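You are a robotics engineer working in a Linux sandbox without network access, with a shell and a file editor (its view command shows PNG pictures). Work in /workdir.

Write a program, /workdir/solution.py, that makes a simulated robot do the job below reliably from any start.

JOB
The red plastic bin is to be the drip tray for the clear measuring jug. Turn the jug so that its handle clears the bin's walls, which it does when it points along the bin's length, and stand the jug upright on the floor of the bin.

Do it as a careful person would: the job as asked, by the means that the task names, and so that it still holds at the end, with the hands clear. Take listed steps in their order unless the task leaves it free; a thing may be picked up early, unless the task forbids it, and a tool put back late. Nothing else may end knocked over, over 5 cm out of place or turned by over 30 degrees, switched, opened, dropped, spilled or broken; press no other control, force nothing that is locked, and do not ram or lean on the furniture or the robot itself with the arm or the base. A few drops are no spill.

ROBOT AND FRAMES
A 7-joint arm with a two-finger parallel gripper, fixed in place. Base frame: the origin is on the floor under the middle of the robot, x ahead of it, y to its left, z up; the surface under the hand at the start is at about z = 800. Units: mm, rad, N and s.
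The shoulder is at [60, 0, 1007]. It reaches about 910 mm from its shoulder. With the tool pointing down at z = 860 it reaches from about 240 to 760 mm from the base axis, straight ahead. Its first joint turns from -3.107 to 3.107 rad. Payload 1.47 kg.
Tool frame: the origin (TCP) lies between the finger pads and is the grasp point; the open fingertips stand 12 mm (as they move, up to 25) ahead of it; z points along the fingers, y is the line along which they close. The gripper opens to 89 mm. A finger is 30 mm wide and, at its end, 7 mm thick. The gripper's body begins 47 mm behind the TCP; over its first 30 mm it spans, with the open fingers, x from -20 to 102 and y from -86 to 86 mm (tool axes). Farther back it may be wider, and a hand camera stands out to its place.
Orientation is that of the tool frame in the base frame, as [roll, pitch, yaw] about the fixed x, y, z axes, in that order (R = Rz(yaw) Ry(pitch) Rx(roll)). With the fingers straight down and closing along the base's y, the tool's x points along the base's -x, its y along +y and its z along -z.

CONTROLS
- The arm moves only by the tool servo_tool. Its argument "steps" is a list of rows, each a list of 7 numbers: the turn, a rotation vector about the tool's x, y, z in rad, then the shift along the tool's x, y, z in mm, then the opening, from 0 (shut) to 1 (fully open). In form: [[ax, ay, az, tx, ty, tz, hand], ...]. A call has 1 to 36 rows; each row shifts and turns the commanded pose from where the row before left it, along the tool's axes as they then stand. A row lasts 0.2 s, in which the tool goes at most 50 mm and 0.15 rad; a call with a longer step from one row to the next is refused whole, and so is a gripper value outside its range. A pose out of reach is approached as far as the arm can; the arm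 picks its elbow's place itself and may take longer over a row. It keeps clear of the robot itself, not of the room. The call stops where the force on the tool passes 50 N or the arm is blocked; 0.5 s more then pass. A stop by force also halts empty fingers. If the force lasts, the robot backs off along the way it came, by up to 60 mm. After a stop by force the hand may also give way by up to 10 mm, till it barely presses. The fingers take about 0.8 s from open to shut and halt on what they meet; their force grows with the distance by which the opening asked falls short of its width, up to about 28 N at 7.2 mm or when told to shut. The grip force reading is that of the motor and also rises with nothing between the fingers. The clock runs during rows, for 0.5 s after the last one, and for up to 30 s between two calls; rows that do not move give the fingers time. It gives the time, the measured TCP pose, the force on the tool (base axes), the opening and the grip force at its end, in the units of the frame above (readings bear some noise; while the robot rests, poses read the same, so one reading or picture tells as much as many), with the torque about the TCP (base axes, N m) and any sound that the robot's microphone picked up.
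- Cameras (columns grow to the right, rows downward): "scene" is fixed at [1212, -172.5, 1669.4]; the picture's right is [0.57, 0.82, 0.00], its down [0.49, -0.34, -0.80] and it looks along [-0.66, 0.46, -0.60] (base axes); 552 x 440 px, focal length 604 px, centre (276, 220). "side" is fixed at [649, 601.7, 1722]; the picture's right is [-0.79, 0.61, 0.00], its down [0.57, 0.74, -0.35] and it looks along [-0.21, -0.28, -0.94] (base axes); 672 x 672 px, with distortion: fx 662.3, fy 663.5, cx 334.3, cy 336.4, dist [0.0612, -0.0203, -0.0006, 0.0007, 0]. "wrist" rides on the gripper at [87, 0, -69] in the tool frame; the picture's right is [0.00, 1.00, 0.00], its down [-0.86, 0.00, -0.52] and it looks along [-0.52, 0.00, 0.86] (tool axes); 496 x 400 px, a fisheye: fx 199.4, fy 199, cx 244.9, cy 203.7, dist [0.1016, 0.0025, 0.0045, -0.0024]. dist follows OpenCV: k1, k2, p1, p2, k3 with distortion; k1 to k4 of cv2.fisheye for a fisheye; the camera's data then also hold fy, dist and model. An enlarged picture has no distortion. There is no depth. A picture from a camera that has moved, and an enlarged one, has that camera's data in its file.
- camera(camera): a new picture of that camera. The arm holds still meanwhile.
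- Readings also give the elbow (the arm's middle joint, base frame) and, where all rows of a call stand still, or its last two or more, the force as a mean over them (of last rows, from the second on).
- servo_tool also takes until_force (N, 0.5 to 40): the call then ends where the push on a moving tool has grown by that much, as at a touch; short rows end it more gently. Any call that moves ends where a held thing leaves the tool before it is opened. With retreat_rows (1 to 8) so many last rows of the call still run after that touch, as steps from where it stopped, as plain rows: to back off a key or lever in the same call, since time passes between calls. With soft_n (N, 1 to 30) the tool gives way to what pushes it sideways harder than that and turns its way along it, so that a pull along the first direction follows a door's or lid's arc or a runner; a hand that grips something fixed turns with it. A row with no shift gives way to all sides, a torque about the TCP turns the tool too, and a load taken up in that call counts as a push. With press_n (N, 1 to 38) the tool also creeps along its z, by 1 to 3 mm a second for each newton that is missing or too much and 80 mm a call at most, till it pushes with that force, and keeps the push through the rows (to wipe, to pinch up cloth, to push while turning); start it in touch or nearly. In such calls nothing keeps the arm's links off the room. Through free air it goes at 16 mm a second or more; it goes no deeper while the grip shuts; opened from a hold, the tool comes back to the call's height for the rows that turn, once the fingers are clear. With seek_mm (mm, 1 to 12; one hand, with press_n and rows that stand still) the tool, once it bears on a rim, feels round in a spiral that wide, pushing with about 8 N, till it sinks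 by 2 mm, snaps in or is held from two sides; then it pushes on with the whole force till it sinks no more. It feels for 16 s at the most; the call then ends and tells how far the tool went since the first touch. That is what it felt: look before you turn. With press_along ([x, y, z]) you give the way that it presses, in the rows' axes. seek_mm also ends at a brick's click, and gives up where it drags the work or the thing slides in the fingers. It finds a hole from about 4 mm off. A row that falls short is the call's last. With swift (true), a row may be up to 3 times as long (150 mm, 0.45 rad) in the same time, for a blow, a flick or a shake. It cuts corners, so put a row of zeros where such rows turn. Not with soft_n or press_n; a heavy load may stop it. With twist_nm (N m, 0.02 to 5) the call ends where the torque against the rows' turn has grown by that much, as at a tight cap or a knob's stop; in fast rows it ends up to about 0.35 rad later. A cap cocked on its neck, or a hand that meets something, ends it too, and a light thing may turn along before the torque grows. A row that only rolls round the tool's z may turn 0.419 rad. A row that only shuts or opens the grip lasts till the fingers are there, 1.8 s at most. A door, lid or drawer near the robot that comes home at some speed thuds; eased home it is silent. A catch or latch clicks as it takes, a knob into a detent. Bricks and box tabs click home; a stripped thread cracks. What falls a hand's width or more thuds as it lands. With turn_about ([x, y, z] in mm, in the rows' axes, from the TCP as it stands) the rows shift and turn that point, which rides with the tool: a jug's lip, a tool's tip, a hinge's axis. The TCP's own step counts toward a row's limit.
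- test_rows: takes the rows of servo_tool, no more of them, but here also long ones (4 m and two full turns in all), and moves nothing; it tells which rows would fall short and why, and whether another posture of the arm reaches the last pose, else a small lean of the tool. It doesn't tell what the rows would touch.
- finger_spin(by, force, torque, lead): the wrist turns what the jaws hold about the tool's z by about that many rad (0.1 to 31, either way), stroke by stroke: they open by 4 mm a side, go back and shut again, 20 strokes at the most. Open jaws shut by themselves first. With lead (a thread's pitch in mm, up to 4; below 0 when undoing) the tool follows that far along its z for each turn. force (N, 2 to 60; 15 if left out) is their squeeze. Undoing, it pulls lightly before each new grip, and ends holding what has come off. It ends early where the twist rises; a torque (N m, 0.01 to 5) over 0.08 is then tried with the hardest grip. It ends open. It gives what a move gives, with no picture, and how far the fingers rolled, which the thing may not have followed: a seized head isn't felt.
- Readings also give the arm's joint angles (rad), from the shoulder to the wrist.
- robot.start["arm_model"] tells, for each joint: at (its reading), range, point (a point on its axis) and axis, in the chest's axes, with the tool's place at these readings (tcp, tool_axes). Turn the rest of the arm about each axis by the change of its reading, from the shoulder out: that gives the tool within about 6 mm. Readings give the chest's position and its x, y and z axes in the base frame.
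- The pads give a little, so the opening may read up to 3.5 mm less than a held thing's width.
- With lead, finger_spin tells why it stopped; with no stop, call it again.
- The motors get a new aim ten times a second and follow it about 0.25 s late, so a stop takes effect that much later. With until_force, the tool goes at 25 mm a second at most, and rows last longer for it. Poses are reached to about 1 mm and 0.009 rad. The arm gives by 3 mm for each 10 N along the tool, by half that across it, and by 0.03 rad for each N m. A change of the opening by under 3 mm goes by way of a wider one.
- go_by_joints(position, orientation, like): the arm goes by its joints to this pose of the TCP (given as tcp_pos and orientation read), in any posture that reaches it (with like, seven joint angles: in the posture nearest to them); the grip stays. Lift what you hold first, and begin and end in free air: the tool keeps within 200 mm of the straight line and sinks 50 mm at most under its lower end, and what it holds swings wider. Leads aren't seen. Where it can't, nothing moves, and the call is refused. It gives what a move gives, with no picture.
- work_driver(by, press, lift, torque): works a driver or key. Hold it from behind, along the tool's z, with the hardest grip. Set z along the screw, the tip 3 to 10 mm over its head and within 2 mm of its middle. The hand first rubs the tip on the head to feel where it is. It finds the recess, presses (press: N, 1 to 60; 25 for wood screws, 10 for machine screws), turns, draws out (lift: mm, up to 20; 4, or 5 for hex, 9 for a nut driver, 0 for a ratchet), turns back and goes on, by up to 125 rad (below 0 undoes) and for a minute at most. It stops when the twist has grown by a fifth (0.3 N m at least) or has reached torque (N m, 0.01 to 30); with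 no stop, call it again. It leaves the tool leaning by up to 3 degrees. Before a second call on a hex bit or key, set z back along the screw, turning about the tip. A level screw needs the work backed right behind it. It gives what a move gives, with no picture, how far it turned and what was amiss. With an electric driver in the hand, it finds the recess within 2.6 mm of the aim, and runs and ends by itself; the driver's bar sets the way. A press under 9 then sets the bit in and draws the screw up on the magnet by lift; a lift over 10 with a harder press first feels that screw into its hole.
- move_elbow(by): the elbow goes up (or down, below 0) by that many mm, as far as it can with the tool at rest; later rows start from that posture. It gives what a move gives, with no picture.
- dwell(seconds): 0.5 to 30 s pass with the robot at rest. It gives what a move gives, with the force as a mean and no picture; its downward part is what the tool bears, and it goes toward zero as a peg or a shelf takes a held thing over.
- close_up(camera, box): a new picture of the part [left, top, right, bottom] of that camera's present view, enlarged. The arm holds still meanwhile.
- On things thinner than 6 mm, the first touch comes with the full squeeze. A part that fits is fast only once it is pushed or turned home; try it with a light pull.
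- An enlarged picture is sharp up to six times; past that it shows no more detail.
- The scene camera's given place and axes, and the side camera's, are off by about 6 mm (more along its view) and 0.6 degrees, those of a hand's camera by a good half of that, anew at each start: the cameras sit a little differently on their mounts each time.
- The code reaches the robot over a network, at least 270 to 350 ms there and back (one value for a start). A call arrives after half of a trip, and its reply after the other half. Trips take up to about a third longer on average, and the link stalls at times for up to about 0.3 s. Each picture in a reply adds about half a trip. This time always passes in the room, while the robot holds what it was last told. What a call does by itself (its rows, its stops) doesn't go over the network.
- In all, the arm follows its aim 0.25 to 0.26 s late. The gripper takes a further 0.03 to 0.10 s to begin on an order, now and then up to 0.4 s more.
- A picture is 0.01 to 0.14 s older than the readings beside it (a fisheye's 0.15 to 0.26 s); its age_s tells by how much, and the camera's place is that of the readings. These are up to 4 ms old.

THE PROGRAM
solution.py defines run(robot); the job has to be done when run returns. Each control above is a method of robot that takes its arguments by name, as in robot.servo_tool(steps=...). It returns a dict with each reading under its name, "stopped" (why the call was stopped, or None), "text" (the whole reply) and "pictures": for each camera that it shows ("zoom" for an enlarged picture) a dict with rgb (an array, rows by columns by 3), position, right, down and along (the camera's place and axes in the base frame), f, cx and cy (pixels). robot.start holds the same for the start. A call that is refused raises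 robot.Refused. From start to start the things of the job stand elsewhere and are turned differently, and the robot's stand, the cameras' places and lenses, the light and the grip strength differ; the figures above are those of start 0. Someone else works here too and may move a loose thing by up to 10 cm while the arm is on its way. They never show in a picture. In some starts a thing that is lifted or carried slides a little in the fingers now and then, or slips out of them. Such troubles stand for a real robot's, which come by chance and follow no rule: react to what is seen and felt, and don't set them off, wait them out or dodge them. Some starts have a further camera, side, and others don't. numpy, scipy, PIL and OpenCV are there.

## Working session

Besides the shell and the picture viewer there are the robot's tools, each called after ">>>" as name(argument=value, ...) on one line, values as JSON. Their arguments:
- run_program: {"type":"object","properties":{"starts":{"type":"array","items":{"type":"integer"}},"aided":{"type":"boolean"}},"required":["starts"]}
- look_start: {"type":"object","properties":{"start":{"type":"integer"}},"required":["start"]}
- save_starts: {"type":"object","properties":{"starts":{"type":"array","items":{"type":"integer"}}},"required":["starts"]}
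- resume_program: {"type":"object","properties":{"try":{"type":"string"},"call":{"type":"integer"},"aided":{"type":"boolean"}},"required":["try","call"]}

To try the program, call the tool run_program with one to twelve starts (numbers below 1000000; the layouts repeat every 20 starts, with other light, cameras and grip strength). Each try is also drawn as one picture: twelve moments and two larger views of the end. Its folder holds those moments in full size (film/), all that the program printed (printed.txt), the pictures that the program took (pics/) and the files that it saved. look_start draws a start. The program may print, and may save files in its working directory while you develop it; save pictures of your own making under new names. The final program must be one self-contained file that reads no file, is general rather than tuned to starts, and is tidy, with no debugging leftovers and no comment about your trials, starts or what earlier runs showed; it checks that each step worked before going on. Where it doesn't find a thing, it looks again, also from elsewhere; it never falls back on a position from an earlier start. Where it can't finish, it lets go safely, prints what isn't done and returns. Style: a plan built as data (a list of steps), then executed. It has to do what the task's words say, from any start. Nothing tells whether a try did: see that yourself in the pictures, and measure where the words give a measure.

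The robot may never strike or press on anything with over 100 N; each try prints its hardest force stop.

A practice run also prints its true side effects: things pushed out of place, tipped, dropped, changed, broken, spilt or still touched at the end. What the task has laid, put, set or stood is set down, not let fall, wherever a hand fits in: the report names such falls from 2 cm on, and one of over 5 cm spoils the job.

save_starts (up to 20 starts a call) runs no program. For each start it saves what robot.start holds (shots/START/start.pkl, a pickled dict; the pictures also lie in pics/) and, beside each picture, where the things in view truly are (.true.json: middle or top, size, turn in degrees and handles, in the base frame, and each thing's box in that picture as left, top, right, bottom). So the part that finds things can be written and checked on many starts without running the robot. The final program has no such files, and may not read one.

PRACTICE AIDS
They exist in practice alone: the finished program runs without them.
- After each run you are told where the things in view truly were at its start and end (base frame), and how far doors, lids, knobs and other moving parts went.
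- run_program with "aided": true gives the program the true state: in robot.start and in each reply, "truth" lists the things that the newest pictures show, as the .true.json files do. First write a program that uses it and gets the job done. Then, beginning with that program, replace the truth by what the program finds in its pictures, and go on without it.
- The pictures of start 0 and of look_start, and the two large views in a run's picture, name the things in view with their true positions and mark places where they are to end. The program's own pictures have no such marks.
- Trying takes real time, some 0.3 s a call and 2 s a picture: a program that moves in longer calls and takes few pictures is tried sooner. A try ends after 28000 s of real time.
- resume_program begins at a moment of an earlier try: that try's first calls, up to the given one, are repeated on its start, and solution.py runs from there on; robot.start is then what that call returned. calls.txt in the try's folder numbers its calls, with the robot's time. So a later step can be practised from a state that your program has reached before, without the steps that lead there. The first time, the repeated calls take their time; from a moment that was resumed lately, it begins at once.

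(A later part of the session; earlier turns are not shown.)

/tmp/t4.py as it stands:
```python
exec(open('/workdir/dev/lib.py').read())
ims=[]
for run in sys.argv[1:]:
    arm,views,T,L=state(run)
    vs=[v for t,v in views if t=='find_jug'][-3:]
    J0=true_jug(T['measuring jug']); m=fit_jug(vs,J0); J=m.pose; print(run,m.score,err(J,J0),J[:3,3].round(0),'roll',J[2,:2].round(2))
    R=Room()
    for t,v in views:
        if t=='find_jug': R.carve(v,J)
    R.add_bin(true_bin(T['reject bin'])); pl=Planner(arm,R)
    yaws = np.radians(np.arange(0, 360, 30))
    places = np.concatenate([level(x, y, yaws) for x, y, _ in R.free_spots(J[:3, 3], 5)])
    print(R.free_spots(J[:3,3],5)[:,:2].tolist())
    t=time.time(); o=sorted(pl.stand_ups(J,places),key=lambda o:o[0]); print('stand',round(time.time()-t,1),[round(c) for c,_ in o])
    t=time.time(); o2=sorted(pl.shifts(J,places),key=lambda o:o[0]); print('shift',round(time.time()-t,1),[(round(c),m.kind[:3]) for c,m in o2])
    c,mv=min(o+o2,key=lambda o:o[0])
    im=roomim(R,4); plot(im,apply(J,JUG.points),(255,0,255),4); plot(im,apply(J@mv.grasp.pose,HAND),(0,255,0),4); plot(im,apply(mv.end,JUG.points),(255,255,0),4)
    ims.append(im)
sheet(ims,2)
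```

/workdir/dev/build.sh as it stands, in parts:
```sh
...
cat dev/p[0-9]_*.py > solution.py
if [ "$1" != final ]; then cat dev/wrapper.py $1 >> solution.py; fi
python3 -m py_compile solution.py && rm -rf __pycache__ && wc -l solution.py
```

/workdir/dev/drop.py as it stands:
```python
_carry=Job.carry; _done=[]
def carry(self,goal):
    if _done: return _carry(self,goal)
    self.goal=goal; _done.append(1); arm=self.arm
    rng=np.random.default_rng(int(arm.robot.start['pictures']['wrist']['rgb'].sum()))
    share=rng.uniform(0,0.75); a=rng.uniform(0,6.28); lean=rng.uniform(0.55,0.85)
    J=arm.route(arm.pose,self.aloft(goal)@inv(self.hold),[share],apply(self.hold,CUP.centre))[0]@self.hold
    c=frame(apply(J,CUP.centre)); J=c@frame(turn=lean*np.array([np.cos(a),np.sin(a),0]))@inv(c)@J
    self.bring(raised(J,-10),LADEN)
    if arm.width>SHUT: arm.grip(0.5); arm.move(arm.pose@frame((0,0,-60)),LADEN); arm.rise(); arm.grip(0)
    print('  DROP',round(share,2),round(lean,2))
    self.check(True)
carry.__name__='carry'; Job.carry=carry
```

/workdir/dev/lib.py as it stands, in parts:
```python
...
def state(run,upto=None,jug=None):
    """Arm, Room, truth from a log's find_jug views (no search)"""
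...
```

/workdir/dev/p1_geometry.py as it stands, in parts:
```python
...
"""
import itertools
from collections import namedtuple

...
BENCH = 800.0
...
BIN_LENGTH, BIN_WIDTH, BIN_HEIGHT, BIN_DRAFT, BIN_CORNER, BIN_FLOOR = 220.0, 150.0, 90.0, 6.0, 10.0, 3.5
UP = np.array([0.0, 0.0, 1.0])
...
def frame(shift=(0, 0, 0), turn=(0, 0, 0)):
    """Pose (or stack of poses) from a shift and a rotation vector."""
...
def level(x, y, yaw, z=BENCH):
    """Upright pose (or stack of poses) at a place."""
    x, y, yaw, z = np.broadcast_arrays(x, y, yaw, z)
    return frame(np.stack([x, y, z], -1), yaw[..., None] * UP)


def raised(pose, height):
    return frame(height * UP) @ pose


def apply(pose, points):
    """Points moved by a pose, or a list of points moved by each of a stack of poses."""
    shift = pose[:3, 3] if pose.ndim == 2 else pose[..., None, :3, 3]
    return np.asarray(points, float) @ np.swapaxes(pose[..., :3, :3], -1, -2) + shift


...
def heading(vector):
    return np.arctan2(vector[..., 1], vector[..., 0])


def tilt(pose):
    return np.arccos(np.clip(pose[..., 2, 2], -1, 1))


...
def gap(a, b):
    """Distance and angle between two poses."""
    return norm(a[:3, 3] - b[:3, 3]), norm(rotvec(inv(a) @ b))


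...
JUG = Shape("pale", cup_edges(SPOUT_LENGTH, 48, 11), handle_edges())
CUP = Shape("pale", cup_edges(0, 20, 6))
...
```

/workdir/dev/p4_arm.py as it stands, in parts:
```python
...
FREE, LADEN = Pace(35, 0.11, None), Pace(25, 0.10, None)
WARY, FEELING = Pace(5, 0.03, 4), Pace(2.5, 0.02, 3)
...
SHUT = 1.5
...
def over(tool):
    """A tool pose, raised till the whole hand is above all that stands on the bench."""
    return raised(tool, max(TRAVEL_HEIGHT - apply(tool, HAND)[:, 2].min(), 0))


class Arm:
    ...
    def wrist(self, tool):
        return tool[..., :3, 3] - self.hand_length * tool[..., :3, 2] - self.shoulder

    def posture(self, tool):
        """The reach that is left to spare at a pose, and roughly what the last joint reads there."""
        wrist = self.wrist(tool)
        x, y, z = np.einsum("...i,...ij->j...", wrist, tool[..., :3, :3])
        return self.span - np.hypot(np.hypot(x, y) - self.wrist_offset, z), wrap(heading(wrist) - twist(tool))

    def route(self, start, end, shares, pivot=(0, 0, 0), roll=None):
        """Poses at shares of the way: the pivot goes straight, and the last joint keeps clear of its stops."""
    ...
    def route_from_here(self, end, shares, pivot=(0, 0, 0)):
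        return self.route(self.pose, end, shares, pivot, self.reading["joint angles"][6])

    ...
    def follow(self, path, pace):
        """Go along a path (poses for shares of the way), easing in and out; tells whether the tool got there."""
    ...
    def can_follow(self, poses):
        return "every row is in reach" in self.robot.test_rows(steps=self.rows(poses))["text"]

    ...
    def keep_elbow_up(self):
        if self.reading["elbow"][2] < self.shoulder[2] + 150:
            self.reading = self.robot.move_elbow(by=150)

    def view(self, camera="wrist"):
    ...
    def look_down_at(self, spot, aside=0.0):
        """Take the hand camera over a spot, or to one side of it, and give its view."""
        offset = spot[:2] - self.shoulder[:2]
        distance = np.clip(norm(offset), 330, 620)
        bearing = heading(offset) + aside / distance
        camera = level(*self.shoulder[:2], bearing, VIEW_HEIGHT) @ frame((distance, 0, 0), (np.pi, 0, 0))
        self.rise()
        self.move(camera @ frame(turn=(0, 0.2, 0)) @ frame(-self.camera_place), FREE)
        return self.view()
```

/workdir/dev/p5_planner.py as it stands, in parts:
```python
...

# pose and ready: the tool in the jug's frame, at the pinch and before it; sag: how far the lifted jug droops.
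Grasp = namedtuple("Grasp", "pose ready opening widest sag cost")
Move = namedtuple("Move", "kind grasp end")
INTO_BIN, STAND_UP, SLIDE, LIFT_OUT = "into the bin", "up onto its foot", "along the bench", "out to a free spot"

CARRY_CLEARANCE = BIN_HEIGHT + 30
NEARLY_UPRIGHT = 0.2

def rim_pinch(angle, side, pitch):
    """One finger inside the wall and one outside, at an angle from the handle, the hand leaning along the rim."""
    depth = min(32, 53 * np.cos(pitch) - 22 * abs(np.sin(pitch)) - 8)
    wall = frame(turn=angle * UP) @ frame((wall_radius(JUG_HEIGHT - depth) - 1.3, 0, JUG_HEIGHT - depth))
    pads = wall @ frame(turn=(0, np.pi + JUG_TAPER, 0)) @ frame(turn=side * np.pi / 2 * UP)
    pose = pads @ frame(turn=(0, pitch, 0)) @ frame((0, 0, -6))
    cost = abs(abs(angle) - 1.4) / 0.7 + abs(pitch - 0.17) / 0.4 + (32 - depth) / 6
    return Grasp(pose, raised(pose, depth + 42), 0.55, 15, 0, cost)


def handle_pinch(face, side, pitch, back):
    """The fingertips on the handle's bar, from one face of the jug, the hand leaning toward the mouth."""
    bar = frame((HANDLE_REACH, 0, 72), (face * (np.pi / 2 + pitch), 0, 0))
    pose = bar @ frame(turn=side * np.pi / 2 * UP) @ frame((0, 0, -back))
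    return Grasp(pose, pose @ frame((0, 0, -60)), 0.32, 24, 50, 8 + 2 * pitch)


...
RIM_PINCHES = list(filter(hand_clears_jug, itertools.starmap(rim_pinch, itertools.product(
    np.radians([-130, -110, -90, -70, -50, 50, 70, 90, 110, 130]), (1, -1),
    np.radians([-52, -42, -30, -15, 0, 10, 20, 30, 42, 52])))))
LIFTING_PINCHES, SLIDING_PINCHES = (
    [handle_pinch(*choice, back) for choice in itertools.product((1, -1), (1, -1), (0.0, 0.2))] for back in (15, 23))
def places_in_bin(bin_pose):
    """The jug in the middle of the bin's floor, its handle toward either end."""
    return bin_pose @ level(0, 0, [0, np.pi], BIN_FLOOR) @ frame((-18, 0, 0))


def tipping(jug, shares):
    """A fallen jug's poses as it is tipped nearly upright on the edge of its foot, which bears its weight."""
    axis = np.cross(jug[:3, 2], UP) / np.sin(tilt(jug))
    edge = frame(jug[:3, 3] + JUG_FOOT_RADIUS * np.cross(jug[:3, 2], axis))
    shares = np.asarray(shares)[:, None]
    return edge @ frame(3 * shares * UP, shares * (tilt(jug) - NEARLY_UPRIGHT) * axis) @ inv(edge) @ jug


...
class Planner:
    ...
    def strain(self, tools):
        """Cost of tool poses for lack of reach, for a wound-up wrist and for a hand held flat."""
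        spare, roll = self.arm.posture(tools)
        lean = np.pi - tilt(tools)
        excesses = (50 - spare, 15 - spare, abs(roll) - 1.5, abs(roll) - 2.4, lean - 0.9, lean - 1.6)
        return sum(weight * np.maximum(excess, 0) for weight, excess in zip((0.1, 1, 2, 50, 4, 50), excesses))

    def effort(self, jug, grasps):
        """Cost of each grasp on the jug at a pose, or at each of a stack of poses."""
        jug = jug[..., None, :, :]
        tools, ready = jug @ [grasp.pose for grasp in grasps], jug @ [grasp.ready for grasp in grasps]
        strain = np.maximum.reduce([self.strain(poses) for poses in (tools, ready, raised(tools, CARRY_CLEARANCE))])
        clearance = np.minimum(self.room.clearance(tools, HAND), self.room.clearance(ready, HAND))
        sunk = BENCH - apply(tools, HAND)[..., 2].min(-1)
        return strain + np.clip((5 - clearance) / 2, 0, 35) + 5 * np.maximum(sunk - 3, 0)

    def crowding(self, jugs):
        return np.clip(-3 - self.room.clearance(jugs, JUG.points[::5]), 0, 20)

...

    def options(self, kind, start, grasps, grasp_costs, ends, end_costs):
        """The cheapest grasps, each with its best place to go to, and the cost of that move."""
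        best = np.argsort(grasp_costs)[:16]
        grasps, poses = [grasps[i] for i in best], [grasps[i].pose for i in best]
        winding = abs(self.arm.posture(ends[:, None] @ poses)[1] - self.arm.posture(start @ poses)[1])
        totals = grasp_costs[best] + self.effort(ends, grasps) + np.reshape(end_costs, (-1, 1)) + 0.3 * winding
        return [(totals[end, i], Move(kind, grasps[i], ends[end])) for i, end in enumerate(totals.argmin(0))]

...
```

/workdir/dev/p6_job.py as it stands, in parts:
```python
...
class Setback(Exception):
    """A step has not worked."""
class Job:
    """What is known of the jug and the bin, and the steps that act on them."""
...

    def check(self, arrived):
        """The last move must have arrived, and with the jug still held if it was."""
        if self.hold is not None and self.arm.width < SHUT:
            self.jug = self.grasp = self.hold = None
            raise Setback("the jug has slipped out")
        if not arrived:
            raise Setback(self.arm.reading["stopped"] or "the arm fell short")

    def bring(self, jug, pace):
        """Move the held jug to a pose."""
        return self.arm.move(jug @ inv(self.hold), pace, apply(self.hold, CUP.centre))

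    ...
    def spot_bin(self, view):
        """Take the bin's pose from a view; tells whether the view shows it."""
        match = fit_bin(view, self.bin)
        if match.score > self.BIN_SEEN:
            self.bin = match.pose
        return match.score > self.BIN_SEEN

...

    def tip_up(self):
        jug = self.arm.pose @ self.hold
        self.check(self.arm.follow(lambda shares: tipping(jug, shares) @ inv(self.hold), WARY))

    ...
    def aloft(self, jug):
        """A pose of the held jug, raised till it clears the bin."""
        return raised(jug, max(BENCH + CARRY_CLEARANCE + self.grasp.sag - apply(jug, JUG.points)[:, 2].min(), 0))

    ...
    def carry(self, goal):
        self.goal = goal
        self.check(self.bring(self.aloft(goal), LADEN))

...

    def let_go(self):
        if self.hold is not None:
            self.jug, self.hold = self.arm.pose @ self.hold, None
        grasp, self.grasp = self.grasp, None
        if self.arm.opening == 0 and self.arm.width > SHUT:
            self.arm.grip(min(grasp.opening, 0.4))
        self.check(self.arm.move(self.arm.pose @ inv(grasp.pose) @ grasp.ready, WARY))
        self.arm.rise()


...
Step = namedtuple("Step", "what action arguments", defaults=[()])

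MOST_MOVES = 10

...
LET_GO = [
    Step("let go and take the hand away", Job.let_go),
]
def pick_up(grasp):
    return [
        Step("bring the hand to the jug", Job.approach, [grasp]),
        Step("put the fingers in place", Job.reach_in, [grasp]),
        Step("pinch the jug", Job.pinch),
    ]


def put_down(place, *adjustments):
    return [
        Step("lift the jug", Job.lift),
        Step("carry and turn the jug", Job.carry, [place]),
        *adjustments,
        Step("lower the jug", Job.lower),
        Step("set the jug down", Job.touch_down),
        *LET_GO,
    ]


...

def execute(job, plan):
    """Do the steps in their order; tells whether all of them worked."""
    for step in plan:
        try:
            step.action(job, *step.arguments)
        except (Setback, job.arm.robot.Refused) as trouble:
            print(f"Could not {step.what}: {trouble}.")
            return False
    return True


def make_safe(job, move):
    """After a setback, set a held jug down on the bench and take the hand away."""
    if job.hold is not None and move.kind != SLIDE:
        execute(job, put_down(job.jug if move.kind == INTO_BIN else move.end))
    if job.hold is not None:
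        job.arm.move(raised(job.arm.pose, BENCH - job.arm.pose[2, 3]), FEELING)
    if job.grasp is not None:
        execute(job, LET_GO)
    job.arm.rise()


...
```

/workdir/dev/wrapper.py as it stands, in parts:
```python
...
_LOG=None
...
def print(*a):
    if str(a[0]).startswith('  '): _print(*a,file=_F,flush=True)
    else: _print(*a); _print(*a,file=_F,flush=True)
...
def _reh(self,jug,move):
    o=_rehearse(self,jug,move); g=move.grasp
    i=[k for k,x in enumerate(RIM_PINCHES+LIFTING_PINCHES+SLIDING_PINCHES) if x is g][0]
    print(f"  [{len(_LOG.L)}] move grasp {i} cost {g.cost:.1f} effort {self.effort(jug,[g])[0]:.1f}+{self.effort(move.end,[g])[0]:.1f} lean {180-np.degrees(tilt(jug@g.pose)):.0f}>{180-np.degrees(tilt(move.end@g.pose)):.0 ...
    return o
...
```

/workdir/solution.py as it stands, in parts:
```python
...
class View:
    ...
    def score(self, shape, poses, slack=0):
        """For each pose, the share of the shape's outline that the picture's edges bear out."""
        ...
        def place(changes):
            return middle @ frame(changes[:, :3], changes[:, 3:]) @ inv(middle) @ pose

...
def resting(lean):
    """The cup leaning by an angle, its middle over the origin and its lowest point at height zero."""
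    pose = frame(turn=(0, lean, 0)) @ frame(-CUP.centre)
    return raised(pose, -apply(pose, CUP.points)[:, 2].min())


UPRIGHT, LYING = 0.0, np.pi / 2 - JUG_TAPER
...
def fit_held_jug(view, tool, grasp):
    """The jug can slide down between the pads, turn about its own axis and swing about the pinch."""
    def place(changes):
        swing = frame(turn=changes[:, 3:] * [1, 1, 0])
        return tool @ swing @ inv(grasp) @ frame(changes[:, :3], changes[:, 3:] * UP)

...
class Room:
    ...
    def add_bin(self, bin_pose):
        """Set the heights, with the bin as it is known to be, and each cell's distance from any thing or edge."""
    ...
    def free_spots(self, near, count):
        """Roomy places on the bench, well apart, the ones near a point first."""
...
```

```bash
cd /workdir; cat > /tmp/t5.py <<'E'
exec(open('/workdir/dev/lib.py').read())
arm,views,T,L=state('012_start2')
for i,(n,tag,k,o) in enumerate(L):
    if 'elbow' in o and n!='camera' and (i<80 or 128<i<152): print(i+1,n,tag,np.round(o['tcp_pos']),'elbow',np.round(o['elbow']),np.round(o['joint angles'],1))
print(L[36][3]['text'][-400:]); print(L[59][3]['text'])
E
python3 /tmp/t5.py
```

```text
1 servo_tool  [ 521.  -36. 1038.] elbow [  60.  -33. 1302.] [ 0.5 -0.2 -0.6  2.   0.   1.1 -0.5]
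8 servo_tool find_jug [ 500.  -77. 1065.] elbow [  25.  -38. 1298.] [ 0.4 -0.3 -0.5  2.1 -0.2  1.1  0.1]
10 servo_tool find_jug [ 467. -182. 1064.] elbow [  12.  -42. 1300.] [ 0.2 -0.3 -0.6  2.1 -0.2  1.1  0.2]
12 servo_tool find_jug [ 504.   33. 1064.] elbow [  33.  -36. 1303.] [ 0.5 -0.3 -0.4  2.1 -0.1  1.1  0.1]
16 servo_tool approach [ 489. -128. 1045.] elbow [  96.  -14. 1300.] [ 0.2 -0.  -0.4  1.9 -0.2  1.4  0.9]
17 servo_tool approach [ 488. -127.  949.] elbow [ 114.  -12. 1300.] [ 0.2  0.  -0.4  2.1 -0.2  1.1  0.9]
19 servo_tool reach_in [ 489. -126.  951.] elbow [ 113.  -13. 1297.] [ 0.2 -0.  -0.4  2.1 -0.2  1.1  0.9]
20 servo_tool reach_in [ 482. -134.  893.] elbow [ 127.   -8. 1295.] [ 0.2  0.1 -0.4  2.2 -0.2  1.   0.9]
22 servo_tool pinch [ 482. -134.  893.] elbow [ 127.   -8. 1295.] [ 0.2  0.1 -0.4  2.2 -0.2  1.   0.9]
23 servo_tool slide [ 483. -133.  896.] elbow [ 127.   -8. 1295.] [ 0.2  0.1 -0.4  2.2 -0.2  1.   0.9]
24 servo_tool slide [418. -98. 896.] elbow [  75.  -19. 1303.] [ 0.2 -0.1 -0.4  2.4 -0.2  1.1  1.5]
25 servo_tool let_go [418. -98. 896.] elbow [  75.  -19. 1303.] [ 0.2 -0.1 -0.4  2.4 -0.2  1.1  1.5]
26 servo_tool let_go [428. -94. 956.] elbow [  59.  -20. 1304.] [ 0.2 -0.2 -0.4  2.2 -0.2  1.2  1.5]
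27 servo_tool let_go [ 429.  -94. 1043.] elbow [  48.  -27. 1306.] [ 0.3 -0.2 -0.4  2.  -0.2  1.5  1.5]
28 servo_tool find_jug [ 438.  -84. 1065.] elbow [ -34.  -75. 1278.] [ 0.5 -0.6 -0.5  2.3 -0.3  1.2  0.3]
30 servo_tool find_jug [ 401. -188. 1066.] elbow [ -55.  -71. 1274.] [ 0.3 -0.6 -0.6  2.2 -0.4  1.2  0.4]
32 servo_tool find_jug [ 448.   25. 1063.] elbow [ -14.  -82. 1282.] [ 0.6 -0.5 -0.4  2.3 -0.3  1.2  0.2]
36 servo_tool approach [ 471. -215. 1074.] elbow [  48. -276. 1121.] [ 1.3 -1.1 -1.7  1.6  0.3  1.7 -0.4]
37 move_elbow approach [ 471. -215. 1074.] elbow [ 160. -175. 1227.] [ 2.  -0.6 -3.   1.5  1.   2.1 -0.9]
38 servo_tool approach [ 469. -216.  916.] elbow [ 145. -242. 1160.] [ 1.8 -0.9 -2.6  1.5  0.7  1.8 -1. ]
40 servo_tool reach_in [ 473. -214.  917.] elbow [ 147. -244. 1159.] [ 1.8 -0.9 -2.6  1.5  0.7  1.8 -1. ]
41 servo_tool reach_in [ 471. -142.  911.] elbow [ 142. -212. 1198.] [ 1.8 -0.7 -2.6  1.8  0.7  1.7 -1.1]
43 servo_tool pinch [ 471. -142.  911.] elbow [ 142. -215. 1198.] [ 1.8 -0.7 -2.6  1.8  0.7  1.7 -1.1]
44 servo_tool tip_up [470. -49. 956.] elbow [ 104.  -16. 1301.] [ 1.8  0.  -2.4  2.2  0.8  1.3 -1.1]
45 servo_tool tip_up [468.  -2. 956.] elbow [  72.   73. 1294.] [ 2.   0.3 -2.3  2.4  0.9  1.2 -1. ]
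46 servo_tool lift [ 469.   -3. 1075.] elbow [  57.   94. 1289.] [ 2.   0.4 -2.4  2.1  0.8  1.5 -0.8]
48 servo_tool carry [ 497.  152. 1044.] elbow [  43.  162. 1254.] [ 2.   0.6 -1.9  2.   0.6  1.4 -0.5]
49 servo_tool lower [ 497.  151. 1043.] elbow [  48.  164. 1255.] [ 2.   0.6 -1.9  2.   0.6  1.4 -0.5]
53 servo_tool find_jug [ 365.  148. 1064.] elbow [ -94.  154. 1212.] [ 2.5  1.  -2.5  2.3  0.7  1.5 -0.6]
55 servo_tool find_jug [ 397.   47. 1067.] elbow [ -47.  171. 1227.] [ 2.3  0.9 -2.5  2.3  0.6  1.4 -0.6]
57 servo_tool find_jug [ 305.  237. 1063.] elbow [-122.   45. 1239.] [ 3.1  0.8 -2.6  2.4  0.5  1.3 -0.5]
77 servo_tool approach [ 381.   64. 1048.] elbow [ -38.  129. 1257.] [ 2.4  0.7 -2.7  2.4  0.8  1.5 -0.1]
78 servo_tool approach [381.  66. 883.] elbow [  -2.  103. 1279.] [ 2.4  0.5 -2.5  2.7  1.   1.1 -0.3]
80 servo_tool reach_in [380.  65. 885.] elbow [  -7.  106. 1278.] [ 2.4  0.6 -2.5  2.7  1.   1.1 -0.3]
130 servo_tool find_jug [ 344. -254. 1066.] elbow [ 212.  175. 1196.] [ 1.   1.  -2.3  2.2  0.8  1.6 -0.7]
132 servo_tool find_jug [ 437.  -54. 1063.] elbow [ 124.  252. 1151.] [ 1.5  1.2 -2.3  2.2  0.9  1.7 -0.8]
139 servo_tool approach [ 354. -231. 1094.] elbow [ 207.  210. 1159.] [ 1.1  1.2 -2.5  2.9  1.8  1.8  0.6]
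140 servo_tool approach [ 352. -230.  997.] elbow [ 209.  192. 1177.] [ 1.1  1.1 -2.3  3.   2.   1.7  0.3]
141 servo_tool approach [ 350. -228.  901.] elbow [ 218.  103. 1238.] [ 0.8  0.7 -1.9  3.   2.2  1.7 -0.1]
143 servo_tool reach_in [ 356. -230.  902.] elbow [ 213.  104. 1238.] [ 0.9  0.7 -1.9  3.   2.2  1.7 -0.1]
144 servo_tool reach_in [ 431. -233.  896.] elbow [ 208.  102. 1242.] [ 0.9  0.7 -1.7  2.9  2.4  1.5 -0. ]
146 servo_tool pinch [ 430. -233.  896.] elbow [ 211.   99. 1244.] [ 0.9  0.7 -1.7  2.9  2.4  1.5 -0. ]
147 servo_tool tip_up [ 514. -235.  944.] elbow [ 217.  173. 1191.] [ 1.1  0.9 -1.8  2.4  1.6  1.1  0.9]
148 servo_tool tip_up [ 607. -238.  933.] elbow [ 311.   90. 1141.] [ 0.5  1.1 -1.5  1.5  1.1  1.5  1.5]
149 servo_tool lift [ 606. -237. 1054.] elbow [ 296.   50. 1183.] [ 0.4  0.9 -1.6  1.2  0.9  1.7  1.6]
, 1074.5]
orientation: [-1.658, -0.248, -0.149]
contact_force: [-0.5, 0.3, -0.7]
wrist_torque: [0.02, 0.02, 0.01]
gripper_width: 48.4
finger_force: 0.0
joint angles: [2.044, -0.571, -2.95, 1.478, 1.0, 2.147, -0.885]
elbow: [160.1, -175.4, 1226.9]
out of reach, approached as far as the arm can: row 1
chest position: [0.1, -0.1, 1006.8]
chest axes: [[1.0, 0.0, 0.0], [0.0, 1.0, 0.0], [0.0, 0.0, 1.0]]
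would fall short: row 1, 2, 3, 4, 5, 6, 7, 8, 9, 10, 11, 12, 13, 14, 15 (row 1: the arm would meet the robot's body; short by 3.0 mm and 0.122 rad; another posture of the arm reaches the last pose)
```

```bash
cd /workdir; python3 - <<'E'
import pickle,numpy as np,glob
for i in range(20):
    s=pickle.load(open(f'shots/{i}/start.pkl','rb')); print(i,np.round(s['arm_model']['at'],1),end=' | ' if i%2==0 else '\n')
m=[]
for d in sorted(glob.glob('runs/0*')):
    try: st,L=pickle.load(open(d+'/log.pkl','rb'))
    except Exception: continue
    e=[(o['elbow'][2],i+1,tag,np.round(o['elbow']).tolist()) for i,(n,tag,k,o) in enumerate(L) if 'elbow' in o]
    if e and min(e)[0]<1200: print(d,min(e))
E
```

```text
0 [ 1.1 -0.6 -0.4  2.1 -0.3  1.6 -2.4] | 1 [-1.6 -0.8  0.9  2.   0.6  1.7  2.4]
2 [ 1.3 -0.5 -0.7  1.9 -0.3  1.7 -2.5] | 3 [ 1.7 -0.9 -1.   1.7 -0.8  1.9 -2.5]
4 [ 0.9  0.   0.   1.9 -0.   1.3 -2.2] | 5 [ 1.1 -0.6 -0.5  2.  -0.3  1.6 -2.5]
6 [ 0.7 -0.2 -0.   1.9 -0.   1.4 -2.5] | 7 [ 1.  -0.3 -0.6  2.1 -0.2  1.3 -2.7]
8 [ 0.9  0.1  0.   1.6 -0.   1.5 -2.3] | 9 [-0.6 -0.5  0.3  2.2  0.1  1.5  2.8]
10 [-1.9 -0.8  1.3  1.8  0.8  1.6  2.4] | 11 [ 1.4 -0.9 -0.7  2.1 -0.6  1.8 -2.4]
12 [ 0.8 -0.4 -0.1  2.  -0.   1.5 -2.4] | 13 [ 1.1 -0.2  0.   1.9  0.   1.5 -2. ]
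14 [ 0.7 -0.2  0.   1.8  0.   1.6 -2.4] | 15 [ 1.1 -0.   0.   1.7  0.   1.5 -2. ]
16 [ 1.4 -0.8 -1.   2.1 -0.7  1.6 -2.6] | 17 [ 1.1 -0.3 -0.5  2.  -0.1  1.4 -2.5]
18 [ 0.7 -0.   0.   1.8  0.   1.4 -2.4] | 19 [ 0.9 -0.3  0.   2.1  0.   1.4 -2.2]
runs/002_start0 (1112.5, 32, 'lower', [240.0, 211.0, 1112.0])
runs/003_start3 (1041.4, 1, 'tolook', [296.0, -177.0, 1041.0])
runs/009_start13 (1178.4, 40, 'approach', [279.0, -101.0, 1178.0])
runs/010_start2 (1148.8, 63, 'approach', [267.0, -160.0, 1149.0])
runs/010_start4 (1192.0, 41, 'touch_down', [273.0, 97.0, 1192.0])
runs/010_start6 (1133.5, 31, 'approach', [241.0, -202.0, 1134.0])
runs/011_start10 (1128.2, 22, 'carry', [327.0, 49.0, 1128.0])
runs/011_start4 (1147.4, 28, 'carry', [303.0, 98.0, 1147.0])
runs/012_start2 (1098.7, 95, 'find_jug', [-6.0, 275.0, 1099.0])
```

```bash
cd /workdir; cp -r dev /tmp/dev_backup_1; python3 - <<'E'
def edit(p,*pairs):
    s=open(p).read()
    for old,new in pairs:
        assert s.count(old)==1,(p,old,s.count(old))
        s=s.replace(old,new)
    open(p,'w').write(s)

edit('dev/p1_geometry.py',('import itertools\n','import contextlib\nimport itertools\n'))
edit('dev/p4_arm.py',
('''        if self.reading["elbow"][2] < self.shoulder[2] + 150:
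            self.reading = self.robot.move_elbow(by=150)
''','''        if self.reading["elbow"][2] < self.shoulder[2] + 70:
            self.reading = self.robot.move_elbow(by=100)

    def untwist(self):
        """Take up a plain posture at the same pose if the upper arm has wound far round."""
        angles = self.reading["joint angles"]
        if abs(angles[2]) > 1.9:
            plain = [heading(self.wrist(self.pose)), 0, 0, angles[3], 0, angles[5], self.posture(self.pose)[1]]
            with contextlib.suppress(self.robot.Refused):
                self.reading = self.robot.go_by_joints(position=self.reading["tcp_pos"], like=np.array(plain).tolist(),
                                                       orientation=self.reading["orientation"])
'''),
('''frame(-self.camera_place), FREE)
''','''frame(-self.camera_place), FREE)
        self.untwist()
'''))

s=open('dev/p5_planner.py').read()
a=s.index('    def options(self'); 
s=s[:a]+'''    def options(self, move, start, grasps, grasp_costs, ends, end_costs):
        """A move with each of the cheapest grasps and its best place to go to, and what that costs."""
        best = np.argsort(grasp_costs)[:12]
        grasps, poses = [grasps[i] for i in best], [grasps[i].pose for i in best]
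        winding = abs(self.arm.posture(ends[:, None] @ poses)[1] - self.arm.posture(start @ poses)[1])
        totals = grasp_costs[best] + self.effort(ends, grasps) + np.reshape(end_costs, (-1, 1)) + 0.3 * winding
        return [(totals[j, i], move._replace(grasp=grasps[i], end=ends[j])) for i, j in enumerate(totals.argmin(0))]

    def carrying(self, start, end, grasp, count):
        """The tool's poses while it takes the jug from one pose to another."""
        pivot = apply(inv(grasp.pose), CUP.centre)
        return self.arm.route(start @ grasp.pose, end @ grasp.pose, np.linspace(0, 1, count), pivot)

    def stand_ups(self, jug, places):
        """Moves by the rim that stand a fallen jug up: on the spot if there is room, else at a free place."""
        options, pick_costs = [], self.pick_costs(jug, RIM_PINCHES)
        for drag in (0, 45, 90):
            tipped = tipping(jug, drag, [1])[0]
            spot = level(*tipped[:2, 3], heading(tipped[:3, 0]))
            costs = pick_costs + self.effort(tipped, RIM_PINCHES) + self.crowding(tipped) + drag / 30
            if tipped[2, 3] < BENCH + 25 and self.crowding(spot) == 0:
                move, ends, end_costs = Move(STAND_UP, 8, drag), spot[None], 0
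            else:
                move, ends, end_costs = Move(STAND_UP, CARRY_HEIGHT, drag), places, self.crowding(places) + 5
            options += self.options(move, tipped, RIM_PINCHES, costs, ends, end_costs)
        return options

    def shifts(self, jug, places):
        """Moves by the handle that leave a fallen jug lying where it is easier to stand up."""
        ends = places @ resting(LYING) @ frame(turn=heading(jug[2, :2] * [-1, 1]) * UP)
        later = np.array([self.pick_costs(end, RIM_PINCHES[::3]).min() + self.crowding(tipping(end, 0, [0, 1])).sum()
                          for end in ends])
        costs = self.pick_costs(jug, LIFTING_PINCHES)
        options = self.options(Move(LIFT_OUT, CARRY_HEIGHT + DROOP), jug, LIFTING_PINCHES, costs, ends, later + 6)
        if abs(tilt(jug) - LYING) < 0.08 and apply(jug, CUP.points)[:, 2].min() < BENCH + 8:
            costs = self.pick_costs(jug, SLIDING_PINCHES)
            grasp = SLIDING_PINCHES[np.argmin(costs)]
            bumps = [self.crowding(self.carrying(jug, end, grasp, 9) @ inv(grasp.pose)).sum() / 5 for end in ends]
            options += self.options(Move(SLIDE, 4), jug, SLIDING_PINCHES, costs, ends, later + bumps)
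        return options

    def rehearse(self, jug, move):
        """Whether the arm can make the whole move."""
        grasp = move.grasp
        approach = self.arm.route_from_here(over(jug @ grasp.ready), np.linspace(0, 1, 11))
        pick = tipping(jug, move.drag, np.linspace(0, 1, 6)) if move.kind == STAND_UP else jug[None]
        carry = self.carrying(aloft(pick[-1], move.height), aloft(move.end, move.height), grasp, 13)
        leave = [move.end @ grasp.pose, move.end @ grasp.ready]
        return self.arm.can_follow(np.array([*approach, jug @ grasp.ready, *(pick @ grasp.pose), *carry, *leave]))

    def choose(self, jug, bin_pose):
        """The easiest move that the arm can make, or None."""
        self.room.add_bin(bin_pose)
        if tilt(jug) < NEARLY_UPRIGHT:
            costs = self.pick_costs(jug, RIM_PINCHES)
            options = self.options(Move(INTO_BIN, CARRY_HEIGHT), jug, RIM_PINCHES, costs, places_in_bin(bin_pose), 0)
        else:
            yaws = np.radians(np.arange(0, 360, 30))
            places = np.concatenate([level(x, y, yaws) for x, y, _ in self.room.free_spots(jug[:3, 3], 5)])
            options = self.stand_ups(jug, places) + self.shifts(jug, places)
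        for cost, move in sorted(options, key=lambda option: option[0]):
            if cost < self.HOPELESS and self.rehearse(jug, move):
                self.tried.append(jug @ move.grasp.pose)
                return move
        return None

'''
open('dev/p5_planner.py','w').write(s)
edit('dev/p5_planner.py',
('''# pose and ready: the tool in the jug's frame, at the pinch and before it; sag: how far the lifted jug droops.
Grasp = namedtuple("Grasp", "pose ready opening widest sag cost")
Move = namedtuple("Move", "kind grasp end")
''','''# pose and ready: the tool in the jug's frame, at the pinch and before it; widest: the most that the pinch may read.
Grasp = namedtuple("Grasp", "pose ready opening widest cost")
# height: how far over the bench the jug travels; drag: how far its foot is drawn along while it is tipped up.
Move = namedtuple("Move", "kind height drag grasp end", defaults=[0, None, None])
'''),
('CARRY_CLEARANCE = BIN_HEIGHT + 30\n','CARRY_HEIGHT = BIN_HEIGHT + 30\nDROOP = 50.0\n'),
('0.55, 15, 0, cost)','0.55, 15, cost)'),
('0.32, 24, 50, 8 + 2 * pitch)','0.32, 24, 8 + 2 * pitch)'),
('''def tipping(jug, shares):''','''def aloft(jug, height):
    """A pose of the jug, raised till all of it is at least a height over the bench."""
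    return raised(jug, max(BENCH + height - apply(jug, JUG.points)[:, 2].min(), 0))


def tipping(jug, drag, shares):'''),
('''    return edge @ frame(3 * shares * UP, shares * (tilt(jug) - NEARLY_UPRIGHT) * axis) @ inv(edge) @ jug
''','''    shift, turn = drag * np.cross(UP, axis) + 5 * UP, (tilt(jug) - NEARLY_UPRIGHT) * axis
    return edge @ frame(shares * shift, shares * turn) @ inv(edge) @ jug
'''),
('''        """Cost of tool poses for lack of reach, for a wound-up wrist and for a hand held flat."""
        spare, roll = self.arm.posture(tools)
        lean = np.pi - tilt(tools)
        excesses = (50 - spare, 15 - spare, abs(roll) - 1.5, abs(roll) - 2.4, lean - 0.9, lean - 1.6)
        return sum(weight * np.maximum(excess, 0) for weight, excess in zip((0.1, 1, 2, 50, 4, 50), excesses))
''','''        """Cost of tool poses for a stretched or folded arm, for a wound-up wrist and for a hand held flat."""
        spare, roll = self.arm.posture(tools)
        reach, lean = self.arm.span - spare, np.pi - tilt(tools)
        excesses = [(0.1, 50 - spare), (1, 15 - spare), (0.1, 300 - reach), (0.5, 200 - reach),
                    (2, abs(roll) - 1.5), (50, abs(roll) - 2.4), (4, lean - 0.9), (50, lean - 1.6)]
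        return sum(weight * np.maximum(excess, 0) for weight, excess in excesses)
'''),
('raised(tools, CARRY_CLEARANCE))])','raised(tools, CARRY_HEIGHT))])'),
)

s=open('dev/p6_job.py').read()
a=s.index('    def tip_up(self'); b=s.index('    def let_go')
s=s[:a]+'''    def tip_up(self, drag):
        jug = self.arm.pose @ self.hold
        self.check(self.arm.follow(lambda shares: tipping(jug, drag, shares) @ inv(self.hold), WARY))

    def follow_slip(self, view):
        """Take account of a jug that has slid or swung in the fingers."""
        expected = self.arm.pose @ self.hold
        match = fit_held_jug(view, self.arm.pose, inv(self.hold))
        if match.score > max(view.score(JUG, expected[None], 1)[0] + 0.08, self.JUG_THERE):
            self.hold = inv(self.arm.pose) @ match.pose

    def lift(self, height):
        self.check(self.bring(aloft(self.arm.pose @ self.hold, height), LADEN))
        self.follow_slip(self.arm.view())

    def carry(self, goal, height):
        self.goal = goal
        self.check(self.bring(aloft(goal, height), LADEN if height > BIN_HEIGHT else WARY))

    def line_up(self):
        """Look at the bin past the jug, and correct until the jug hangs right over its place."""
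        for _ in range(5):
            view = self.arm.view()
            self.follow_slip(view)
            seen = self.spot_bin(view)
            if not seen and not any(map(self.spot_bin, map(self.arm.view, self.arm.cameras[1:]))):
                raise Setback("the bin is not to be seen")
            places = places_in_bin(self.bin)
            costs = self.planner.strain(raised(places @ inv(self.hold), CARRY_HEIGHT))
            goal = places[np.argmin(costs + [2 * gap(place, self.goal)[1] for place in places])]
            distance, angle = gap(aloft(goal, CARRY_HEIGHT), self.arm.pose @ self.hold)
            self.carry(goal, CARRY_HEIGHT)
            if seen and distance < 12 and angle < 0.12:
                return
        raise Setback("the jug does not come to hang over the bin")

    def lower(self, height):
        self.check(self.bring(raised(self.goal, max(height - BIN_HEIGHT, 8)), WARY))

    def touch_down(self):
        """Go down till something takes the jug's weight; a touch that comes early has to come again."""
        for _ in range(3):
            self.bring(raised(self.goal, -15), FEELING)
            self.check_hold()
            if not self.arm.reading["stopped"]:
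                raise Setback("nothing takes the jug's weight")
            if (self.arm.pose @ self.hold)[2, 3] < self.goal[2, 3] + 8:
                return

'''+s[b:]
a=s.index('def put_down('); b=s.index('def execute(')
s=s[:a]+'''def take_to(place, height):
    return [
        Step("lift the jug", Job.lift, [height]),
        Step("carry and turn the jug", Job.carry, [place, height]),
    ]


def put_down(height):
    return [
        Step("lower the jug", Job.lower, [height]),
        Step("set the jug down", Job.touch_down),
    ]


def build_plan(move):
    """The steps of one move of the jug: into the bin or, after a fall, toward standing again."""
    travel, landing = take_to(move.end, move.height), put_down(move.height)
    middle = {
        INTO_BIN: travel + [Step("line the jug up with the bin", Job.line_up)] + landing,
        STAND_UP: [Step("tip the jug up on its foot", Job.tip_up, [move.drag])] + travel + landing,
        LIFT_OUT: travel + landing,
        SLIDE: travel,
    }
    return pick_up(move.grasp) + middle[move.kind] + LET_GO


'''+s[b:]
open('dev/p6_job.py','w').write(s)
edit('dev/p6_job.py',
('''    def check(self, arrived):
        """The last move must have arrived, and with the jug still held if it was."""
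        if self.hold is not None and self.arm.width < SHUT:
            self.jug = self.grasp = self.hold = None
            raise Setback("the jug has slipped out")
        if not arrived:
''','''    def check_hold(self):
        if self.hold is not None and self.arm.width < SHUT:
            self.jug = self.grasp = self.hold = None
            raise Setback("the jug has slipped out")

    def check(self, arrived):
        """The last move must have arrived, and with the jug still held if it was."""
        self.check_hold()
        if not arrived:
'''),
('MOST_MOVES = 10','MOST_MOVES = 15'),
('''        execute(job, put_down(job.jug if move.kind == INTO_BIN else move.end))
''','''        execute(job, take_to(job.jug if move.kind == INTO_BIN else move.end, move.height) + put_down(move.height))
'''))
edit('dev/drop.py',('def carry(self,goal):\n    if _done: return _carry(self,goal)','def carry(self,goal,height):\n    if _done: return _carry(self,goal,height)'),('self.aloft(goal)','aloft(goal,height)'),('rng.uniform(0,0.75)','rng.uniform(0.6,1)'))
edit('dev/wrapper.py',('''    print(f"  [{len(_LOG.L)}] move grasp {i} cost''','''    print(f"  [{len(_LOG.L)}] move h{move.height:.0f} d{move.drag} grasp {i} cost'''))
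E
python3 /tmp/t4.py 011_start2 011_start5 011_start7 011_start8 008_start13; dev/build.sh; grep -n "CARRY_CLEARANCE\|\.sag" solution.py; awk 'length>120' dev/p*.py
```

```text
011_start2 0.5801692073353171 [ 0.4 -0.6 -0.7 -0.  -1.   0.3] [494. -36. 849.] roll [-0.46 -0.88]
[[490.0, -40.0], [490.0, 30.0], [490.0, -110.0], [490.0, 100.0], [490.0, -180.0]]
stand 0.2 [3, 3, 3, 3, 3, 4, 4, 4, 4, 5, 5, 5, 5, 5, 5, 5, 5, 5, 6, 6, 6, 6, 6, 6, 6, 6, 7, 7, 7, 7, 7, 7, 8, 8, 8, 8]
shift 1.3 [(39, 'alo'), (44, 'alo'), (51, 'alo'), (51, 'alo'), (122, 'out'), (126, 'out'), (129, 'out'), (130, 'out'), (3094, 'out'), (3112, 'out'), (3121, 'out'), (3130, 'out'), (3165, 'alo'), (3185, 'alo'), (3195, 'alo'), (3201, 'alo')]
011_start5 0.5900022919335077 [-1.  -0.8 -0.5 -0.6 -1.5 -0.8] [498.  60. 849.] roll [-0.47  0.88]
[[500.0, 60.0], [500.0, -10.0], [500.0, -80.0], [500.0, -150.0], [460.0, 120.0]]
stand 0.2 [25, 26, 26, 28, 28, 29, 30, 31, 33, 33, 35, 35, 38, 38, 38, 39, 40, 41, 42, 42, 43, 43, 45, 45, 47, 49, 50, 50, 51, 51, 52, 52, 53, 61, 65, 70]
shift 1.1 [(37, 'alo'), (53, 'alo'), (55, 'alo'), (68, 'alo'), (120, 'out'), (130, 'out'), (136, 'out'), (146, 'out'), (3122, 'out'), (3123, 'out'), (3131, 'out'), (3157, 'out'), (3193, 'alo'), (3196, 'alo'), (3204, 'alo'), (3227, 'alo')]
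011_start7 0.6077952647206186 [-0.5  0.1  0.4  1.4  0.2 -0.5] [486. 103. 850.] roll [-0.47  0.88]
[[470.0, 90.0], [470.0, 20.0], [420.0, -30.0], [470.0, -80.0], [420.0, -130.0]]
stand 0.2 [15, 16, 19, 22, 24, 30, 32, 32, 36, 38, 38, 39, 40, 40, 41, 41, 42, 42, 44, 44, 44, 44, 44, 46, 47, 47, 48, 48, 48, 50, 55, 55, 56, 63, 69, 76]
shift 1.2 [(26, 'alo'), (31, 'alo'), (31, 'alo'), (33, 'alo'), (109, 'out'), (114, 'out'), (115, 'out'), (116, 'out'), (3015, 'out'), (3043, 'out'), (3049, 'out'), (3071, 'out'), (3077, 'alo'), (3108, 'alo'), (3112, 'alo'), (3137, 'alo')]
011_start8 0.5754059731378395 [ 0.4  1.7  0.8 -1.3 -1.2  0.2] [607. 188. 850.] roll [-0.47 -0.88]
[[540.0, 130.0], [470.0, 140.0], [520.0, 60.0], [520.0, -10.0], [520.0, -80.0]]
stand 0.4 [13, 16, 19, 26, 26, 27, 27, 32, 33, 50, 54, 54, 55, 55, 58, 62, 63, 63, 65, 66, 66, 67, 67, 67, 67, 67, 67, 77, 79, 81, 91, 94, 96, 97, 99, 111]
shift 1.2 [(47, 'alo'), (48, 'alo'), (70, 'alo'), (81, 'alo'), (131, 'out'), (131, 'out'), (153, 'out'), (163, 'out'), (3006, 'out'), (3061, 'out'), (3068, 'out'), (3069, 'alo'), (3105, 'out'), (3124, 'alo'), (3139, 'alo'), (3176, 'alo')]
008_start13 0.41461316795728287 [ 0.5  2.1 -0.1 -1.2  1.1 -0.6] [572. -88. 849.] roll [0.16 0.98]
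[[510.0, -90.0], [510.0, -20.0], [510.0, -160.0], [510.0, 50.0], [520.0, -230.0]]
stand 0.3 [161, 164, 172, 174, 174, 178, 180, 183, 185, 191, 194, 196, 196, 199, 200, 202, 203, 205, 209, 210, 211, 211, 214, 221, 223, 228, 228, 229, 233, 235, 235, 239, 241, 242, 252, 255]
shift 1.1 [(52, 'out'), (53, 'out'), (64, 'alo'), (66, 'out'), (66, 'alo'), (70, 'out'), (79, 'alo'), (84, 'alo'), (2835, 'out'), (2843, 'out'), (2844, 'out'), (2895, 'out'), (2933, 'alo'), (2941, 'alo'), (2945, 'alo'), (2991, 'alo')]
1100 solution.py
CELLS = np.stack(np.meshgrid(*(np.arange(low, high, CELL) for low, high in WORK_AREA), BENCH, indexing="ij"), -1)[:, :, 0]
    p=list(L[i-1][3]['pictures'].values())[0]; im=cv2.convertScaleAbs(p['rgb'][...,::-1].copy(),alpha=1.3); cv2.putText(im,f'{i} {L[i-1][1]}',(5,20),0,0.6,(0,255,255),2); ims.append(im)
```

>>> resume_program(try="011_start7", call=24, aided=true)

```text
start 7: the program ran to its end; ended at 596 s after 147 calls; force stops 0; side effects: none; picture: runs/015_start7/film.png
truly, at the start (base frame, mm): measuring jug middle [404.0, 88.0, 872.0], turned -105.0 degrees; reject bin top [426.0, 344.0, 803.0], turned -16.0 degrees; reject bin middle [426.0, 344.0, 845.0], turned -16.0 degrees; bench scale tare button middle [614.0, -70.0, 819.0], slid to -0.0 (shut 0.0, open 2.0); red clear button middle [718.0, 197.0, 855.0], slid to -0.0 (shut 0.0, open 4.0); bench scale middle [700.0, -15.0, 809.0], turned -90.0 degrees; green test button middle [718.0, 277.0, 855.0], slid to -0.0 (shut 0.0, open 4.0); tester mode dial middle [788.0, 197.0, 859.0], turned to -35.0 degrees (shut -35.0, open 35.0); tester power dial middle [788.0, 277.0, 859.0], turned to -35.0 degrees (shut -35.0, open 35.0)
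truly, at the end (base frame, mm): measuring jug middle [423.0, 339.0, 876.0], turned 72.0 degrees; reject bin top [426.0, 344.0, 803.0], turned -16.0 degrees; reject bin middle [426.0, 344.0, 845.0], turned -16.0 degrees; green test button middle [718.0, 277.0, 855.0], slid to -0.0 (shut 0.0, open 4.0); red clear button middle [718.0, 197.0, 855.0], slid to -0.0 (shut 0.0, open 4.0); tester guard lid middle [752.0, 405.0, 898.0], turned to -0.0 degrees (shut 0.0, open 92.0)
truly, parts that move: bench scale tare button slides from 0 (shut) to 2 (open) mm: -0 at the start, -0 to -0 on the way, -0 at the end; red clear button slides from 0 (shut) to 4 (open) mm: -0 at the start, -0 to -0 on the way, -0 at the end; green test button slides from 0 (shut) to 4 (open) mm: -0 at the start, -0 to -0 on the way, -0 at the end; tester mode dial turns from -35 (shut) to 35 (open) degrees: -35 at the start, -35 to -35 on the way, -35 at the end; tester power dial turns from -35 (shut) to 35 (open) degrees: -35 at the start, -35 to -35 on the way, -35 at the end; tester guard lid turns from 0 (shut) to 92 (open) degrees: -0 at the start, -0 to -0 on the way, -0 at the end; coil former turns from 0 (shut) to 360 (open) degrees: 0 at the start, 0 to 0 on the way, 0 at the end; counter reset button slides from 0 (shut) to 4 (open) mm: -0 at the start, -0 to -0 on the way, -0 at the end
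Moving the jug up onto its foot.
Could not tip the jug up on its foot: stopped in row 18: the force on the tool changed by as much as was asked; the commanded pose now lies on the row's line, as far along as the tool got.
Moving the jug into the bin.
Could not lift the jug: the jug has slipped out.
Moving the jug out to a free spot.
Could not lower the jug: stopped in row 9: the force on the tool changed by as much as was asked; the commanded pose now lies on the row's line, as far along as the tool got.
Could not lower the jug: stopped in row 10: the force on the tool changed by as much as was asked; the commanded pose now lies on the row's line, as far along as the tool got.
Moving the jug up onto its foot.
Could not bring the hand to the jug: the jug is not seen where it was.
Moving the jug up onto its foot.
Moving the jug into the bin.
Could not bring the hand to the jug: the jug is not seen where it was.
Moving the jug into the bin.
Done: the jug stands in the bin, its handle along the bin's length.
```

>>> resume_program(try="011_start2", call=19, aided=true)

```text
start 2: the program ran to its end; ended at 296 s after 79 calls; force stops 0; side effects: none; picture: runs/016_start2/film.png
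truly, at the start (base frame, mm): measuring jug middle [486.0, 11.0, 872.0], turned -157.0 degrees; reject bin top [508.0, 347.0, 803.0], turned -7.0 degrees; reject bin middle [508.0, 347.0, 845.0], turned -7.0 degrees; bench scale tare button middle [664.0, -20.0, 819.0], slid to -0.0 (shut 0.0, open 2.0)
truly, at the end (base frame, mm): measuring jug middle [514.0, 348.0, 876.0], turned -95.0 degrees; reject bin top [508.0, 347.0, 803.0], turned -7.0 degrees; reject bin middle [508.0, 347.0, 845.0], turned -7.0 degrees; green test button middle [768.0, 327.0, 855.0], slid to -0.0 (shut 0.0, open 4.0); red clear button middle [768.0, 247.0, 855.0], slid to -0.0 (shut 0.0, open 4.0); tester guard lid middle [802.0, 455.0, 898.0], turned to -0.0 degrees (shut 0.0, open 92.0); tester power dial middle [838.0, 327.0, 859.0], turned to -35.0 degrees (shut -35.0, open 35.0); tester mode dial middle [838.0, 247.0, 859.0], turned to -35.0 degrees (shut -35.0, open 35.0)
truly, parts that move: bench scale tare button slides from 0 (shut) to 2 (open) mm: -0 at the start, -0 to -0 on the way, -0 at the end; coil former turns from 0 (shut) to 360 (open) degrees: 0 at the start, 0 to 0 on the way, 0 at the end; red clear button slides from 0 (shut) to 4 (open) mm: -0 at the start, -0 to -0 on the way, -0 at the end; winder crank turns from 0 (shut) to 360 (open) degrees: 0 at the start, 0 to 0 on the way, 0 at the end; tester mode dial turns from -35 (shut) to 35 (open) degrees: -35 at the start, -35 to -35 on the way, -35 at the end; green test button slides from 0 (shut) to 4 (open) mm: -0 at the start, -0 to -0 on the way, -0 at the end; tester power dial turns from -35 (shut) to 35 (open) degrees: -35 at the start, -35 to -35 on the way, -35 at the end; tester guard lid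 turns from 0 (shut) to 92 (open) degrees: -0 at the start, -0 to -0 on the way, -0 at the end
Moving the jug along the bench.
Moving the jug up onto its foot.
Moving the jug into the bin.
Done: the jug stands in the bin, its handle along the bin's length.
```

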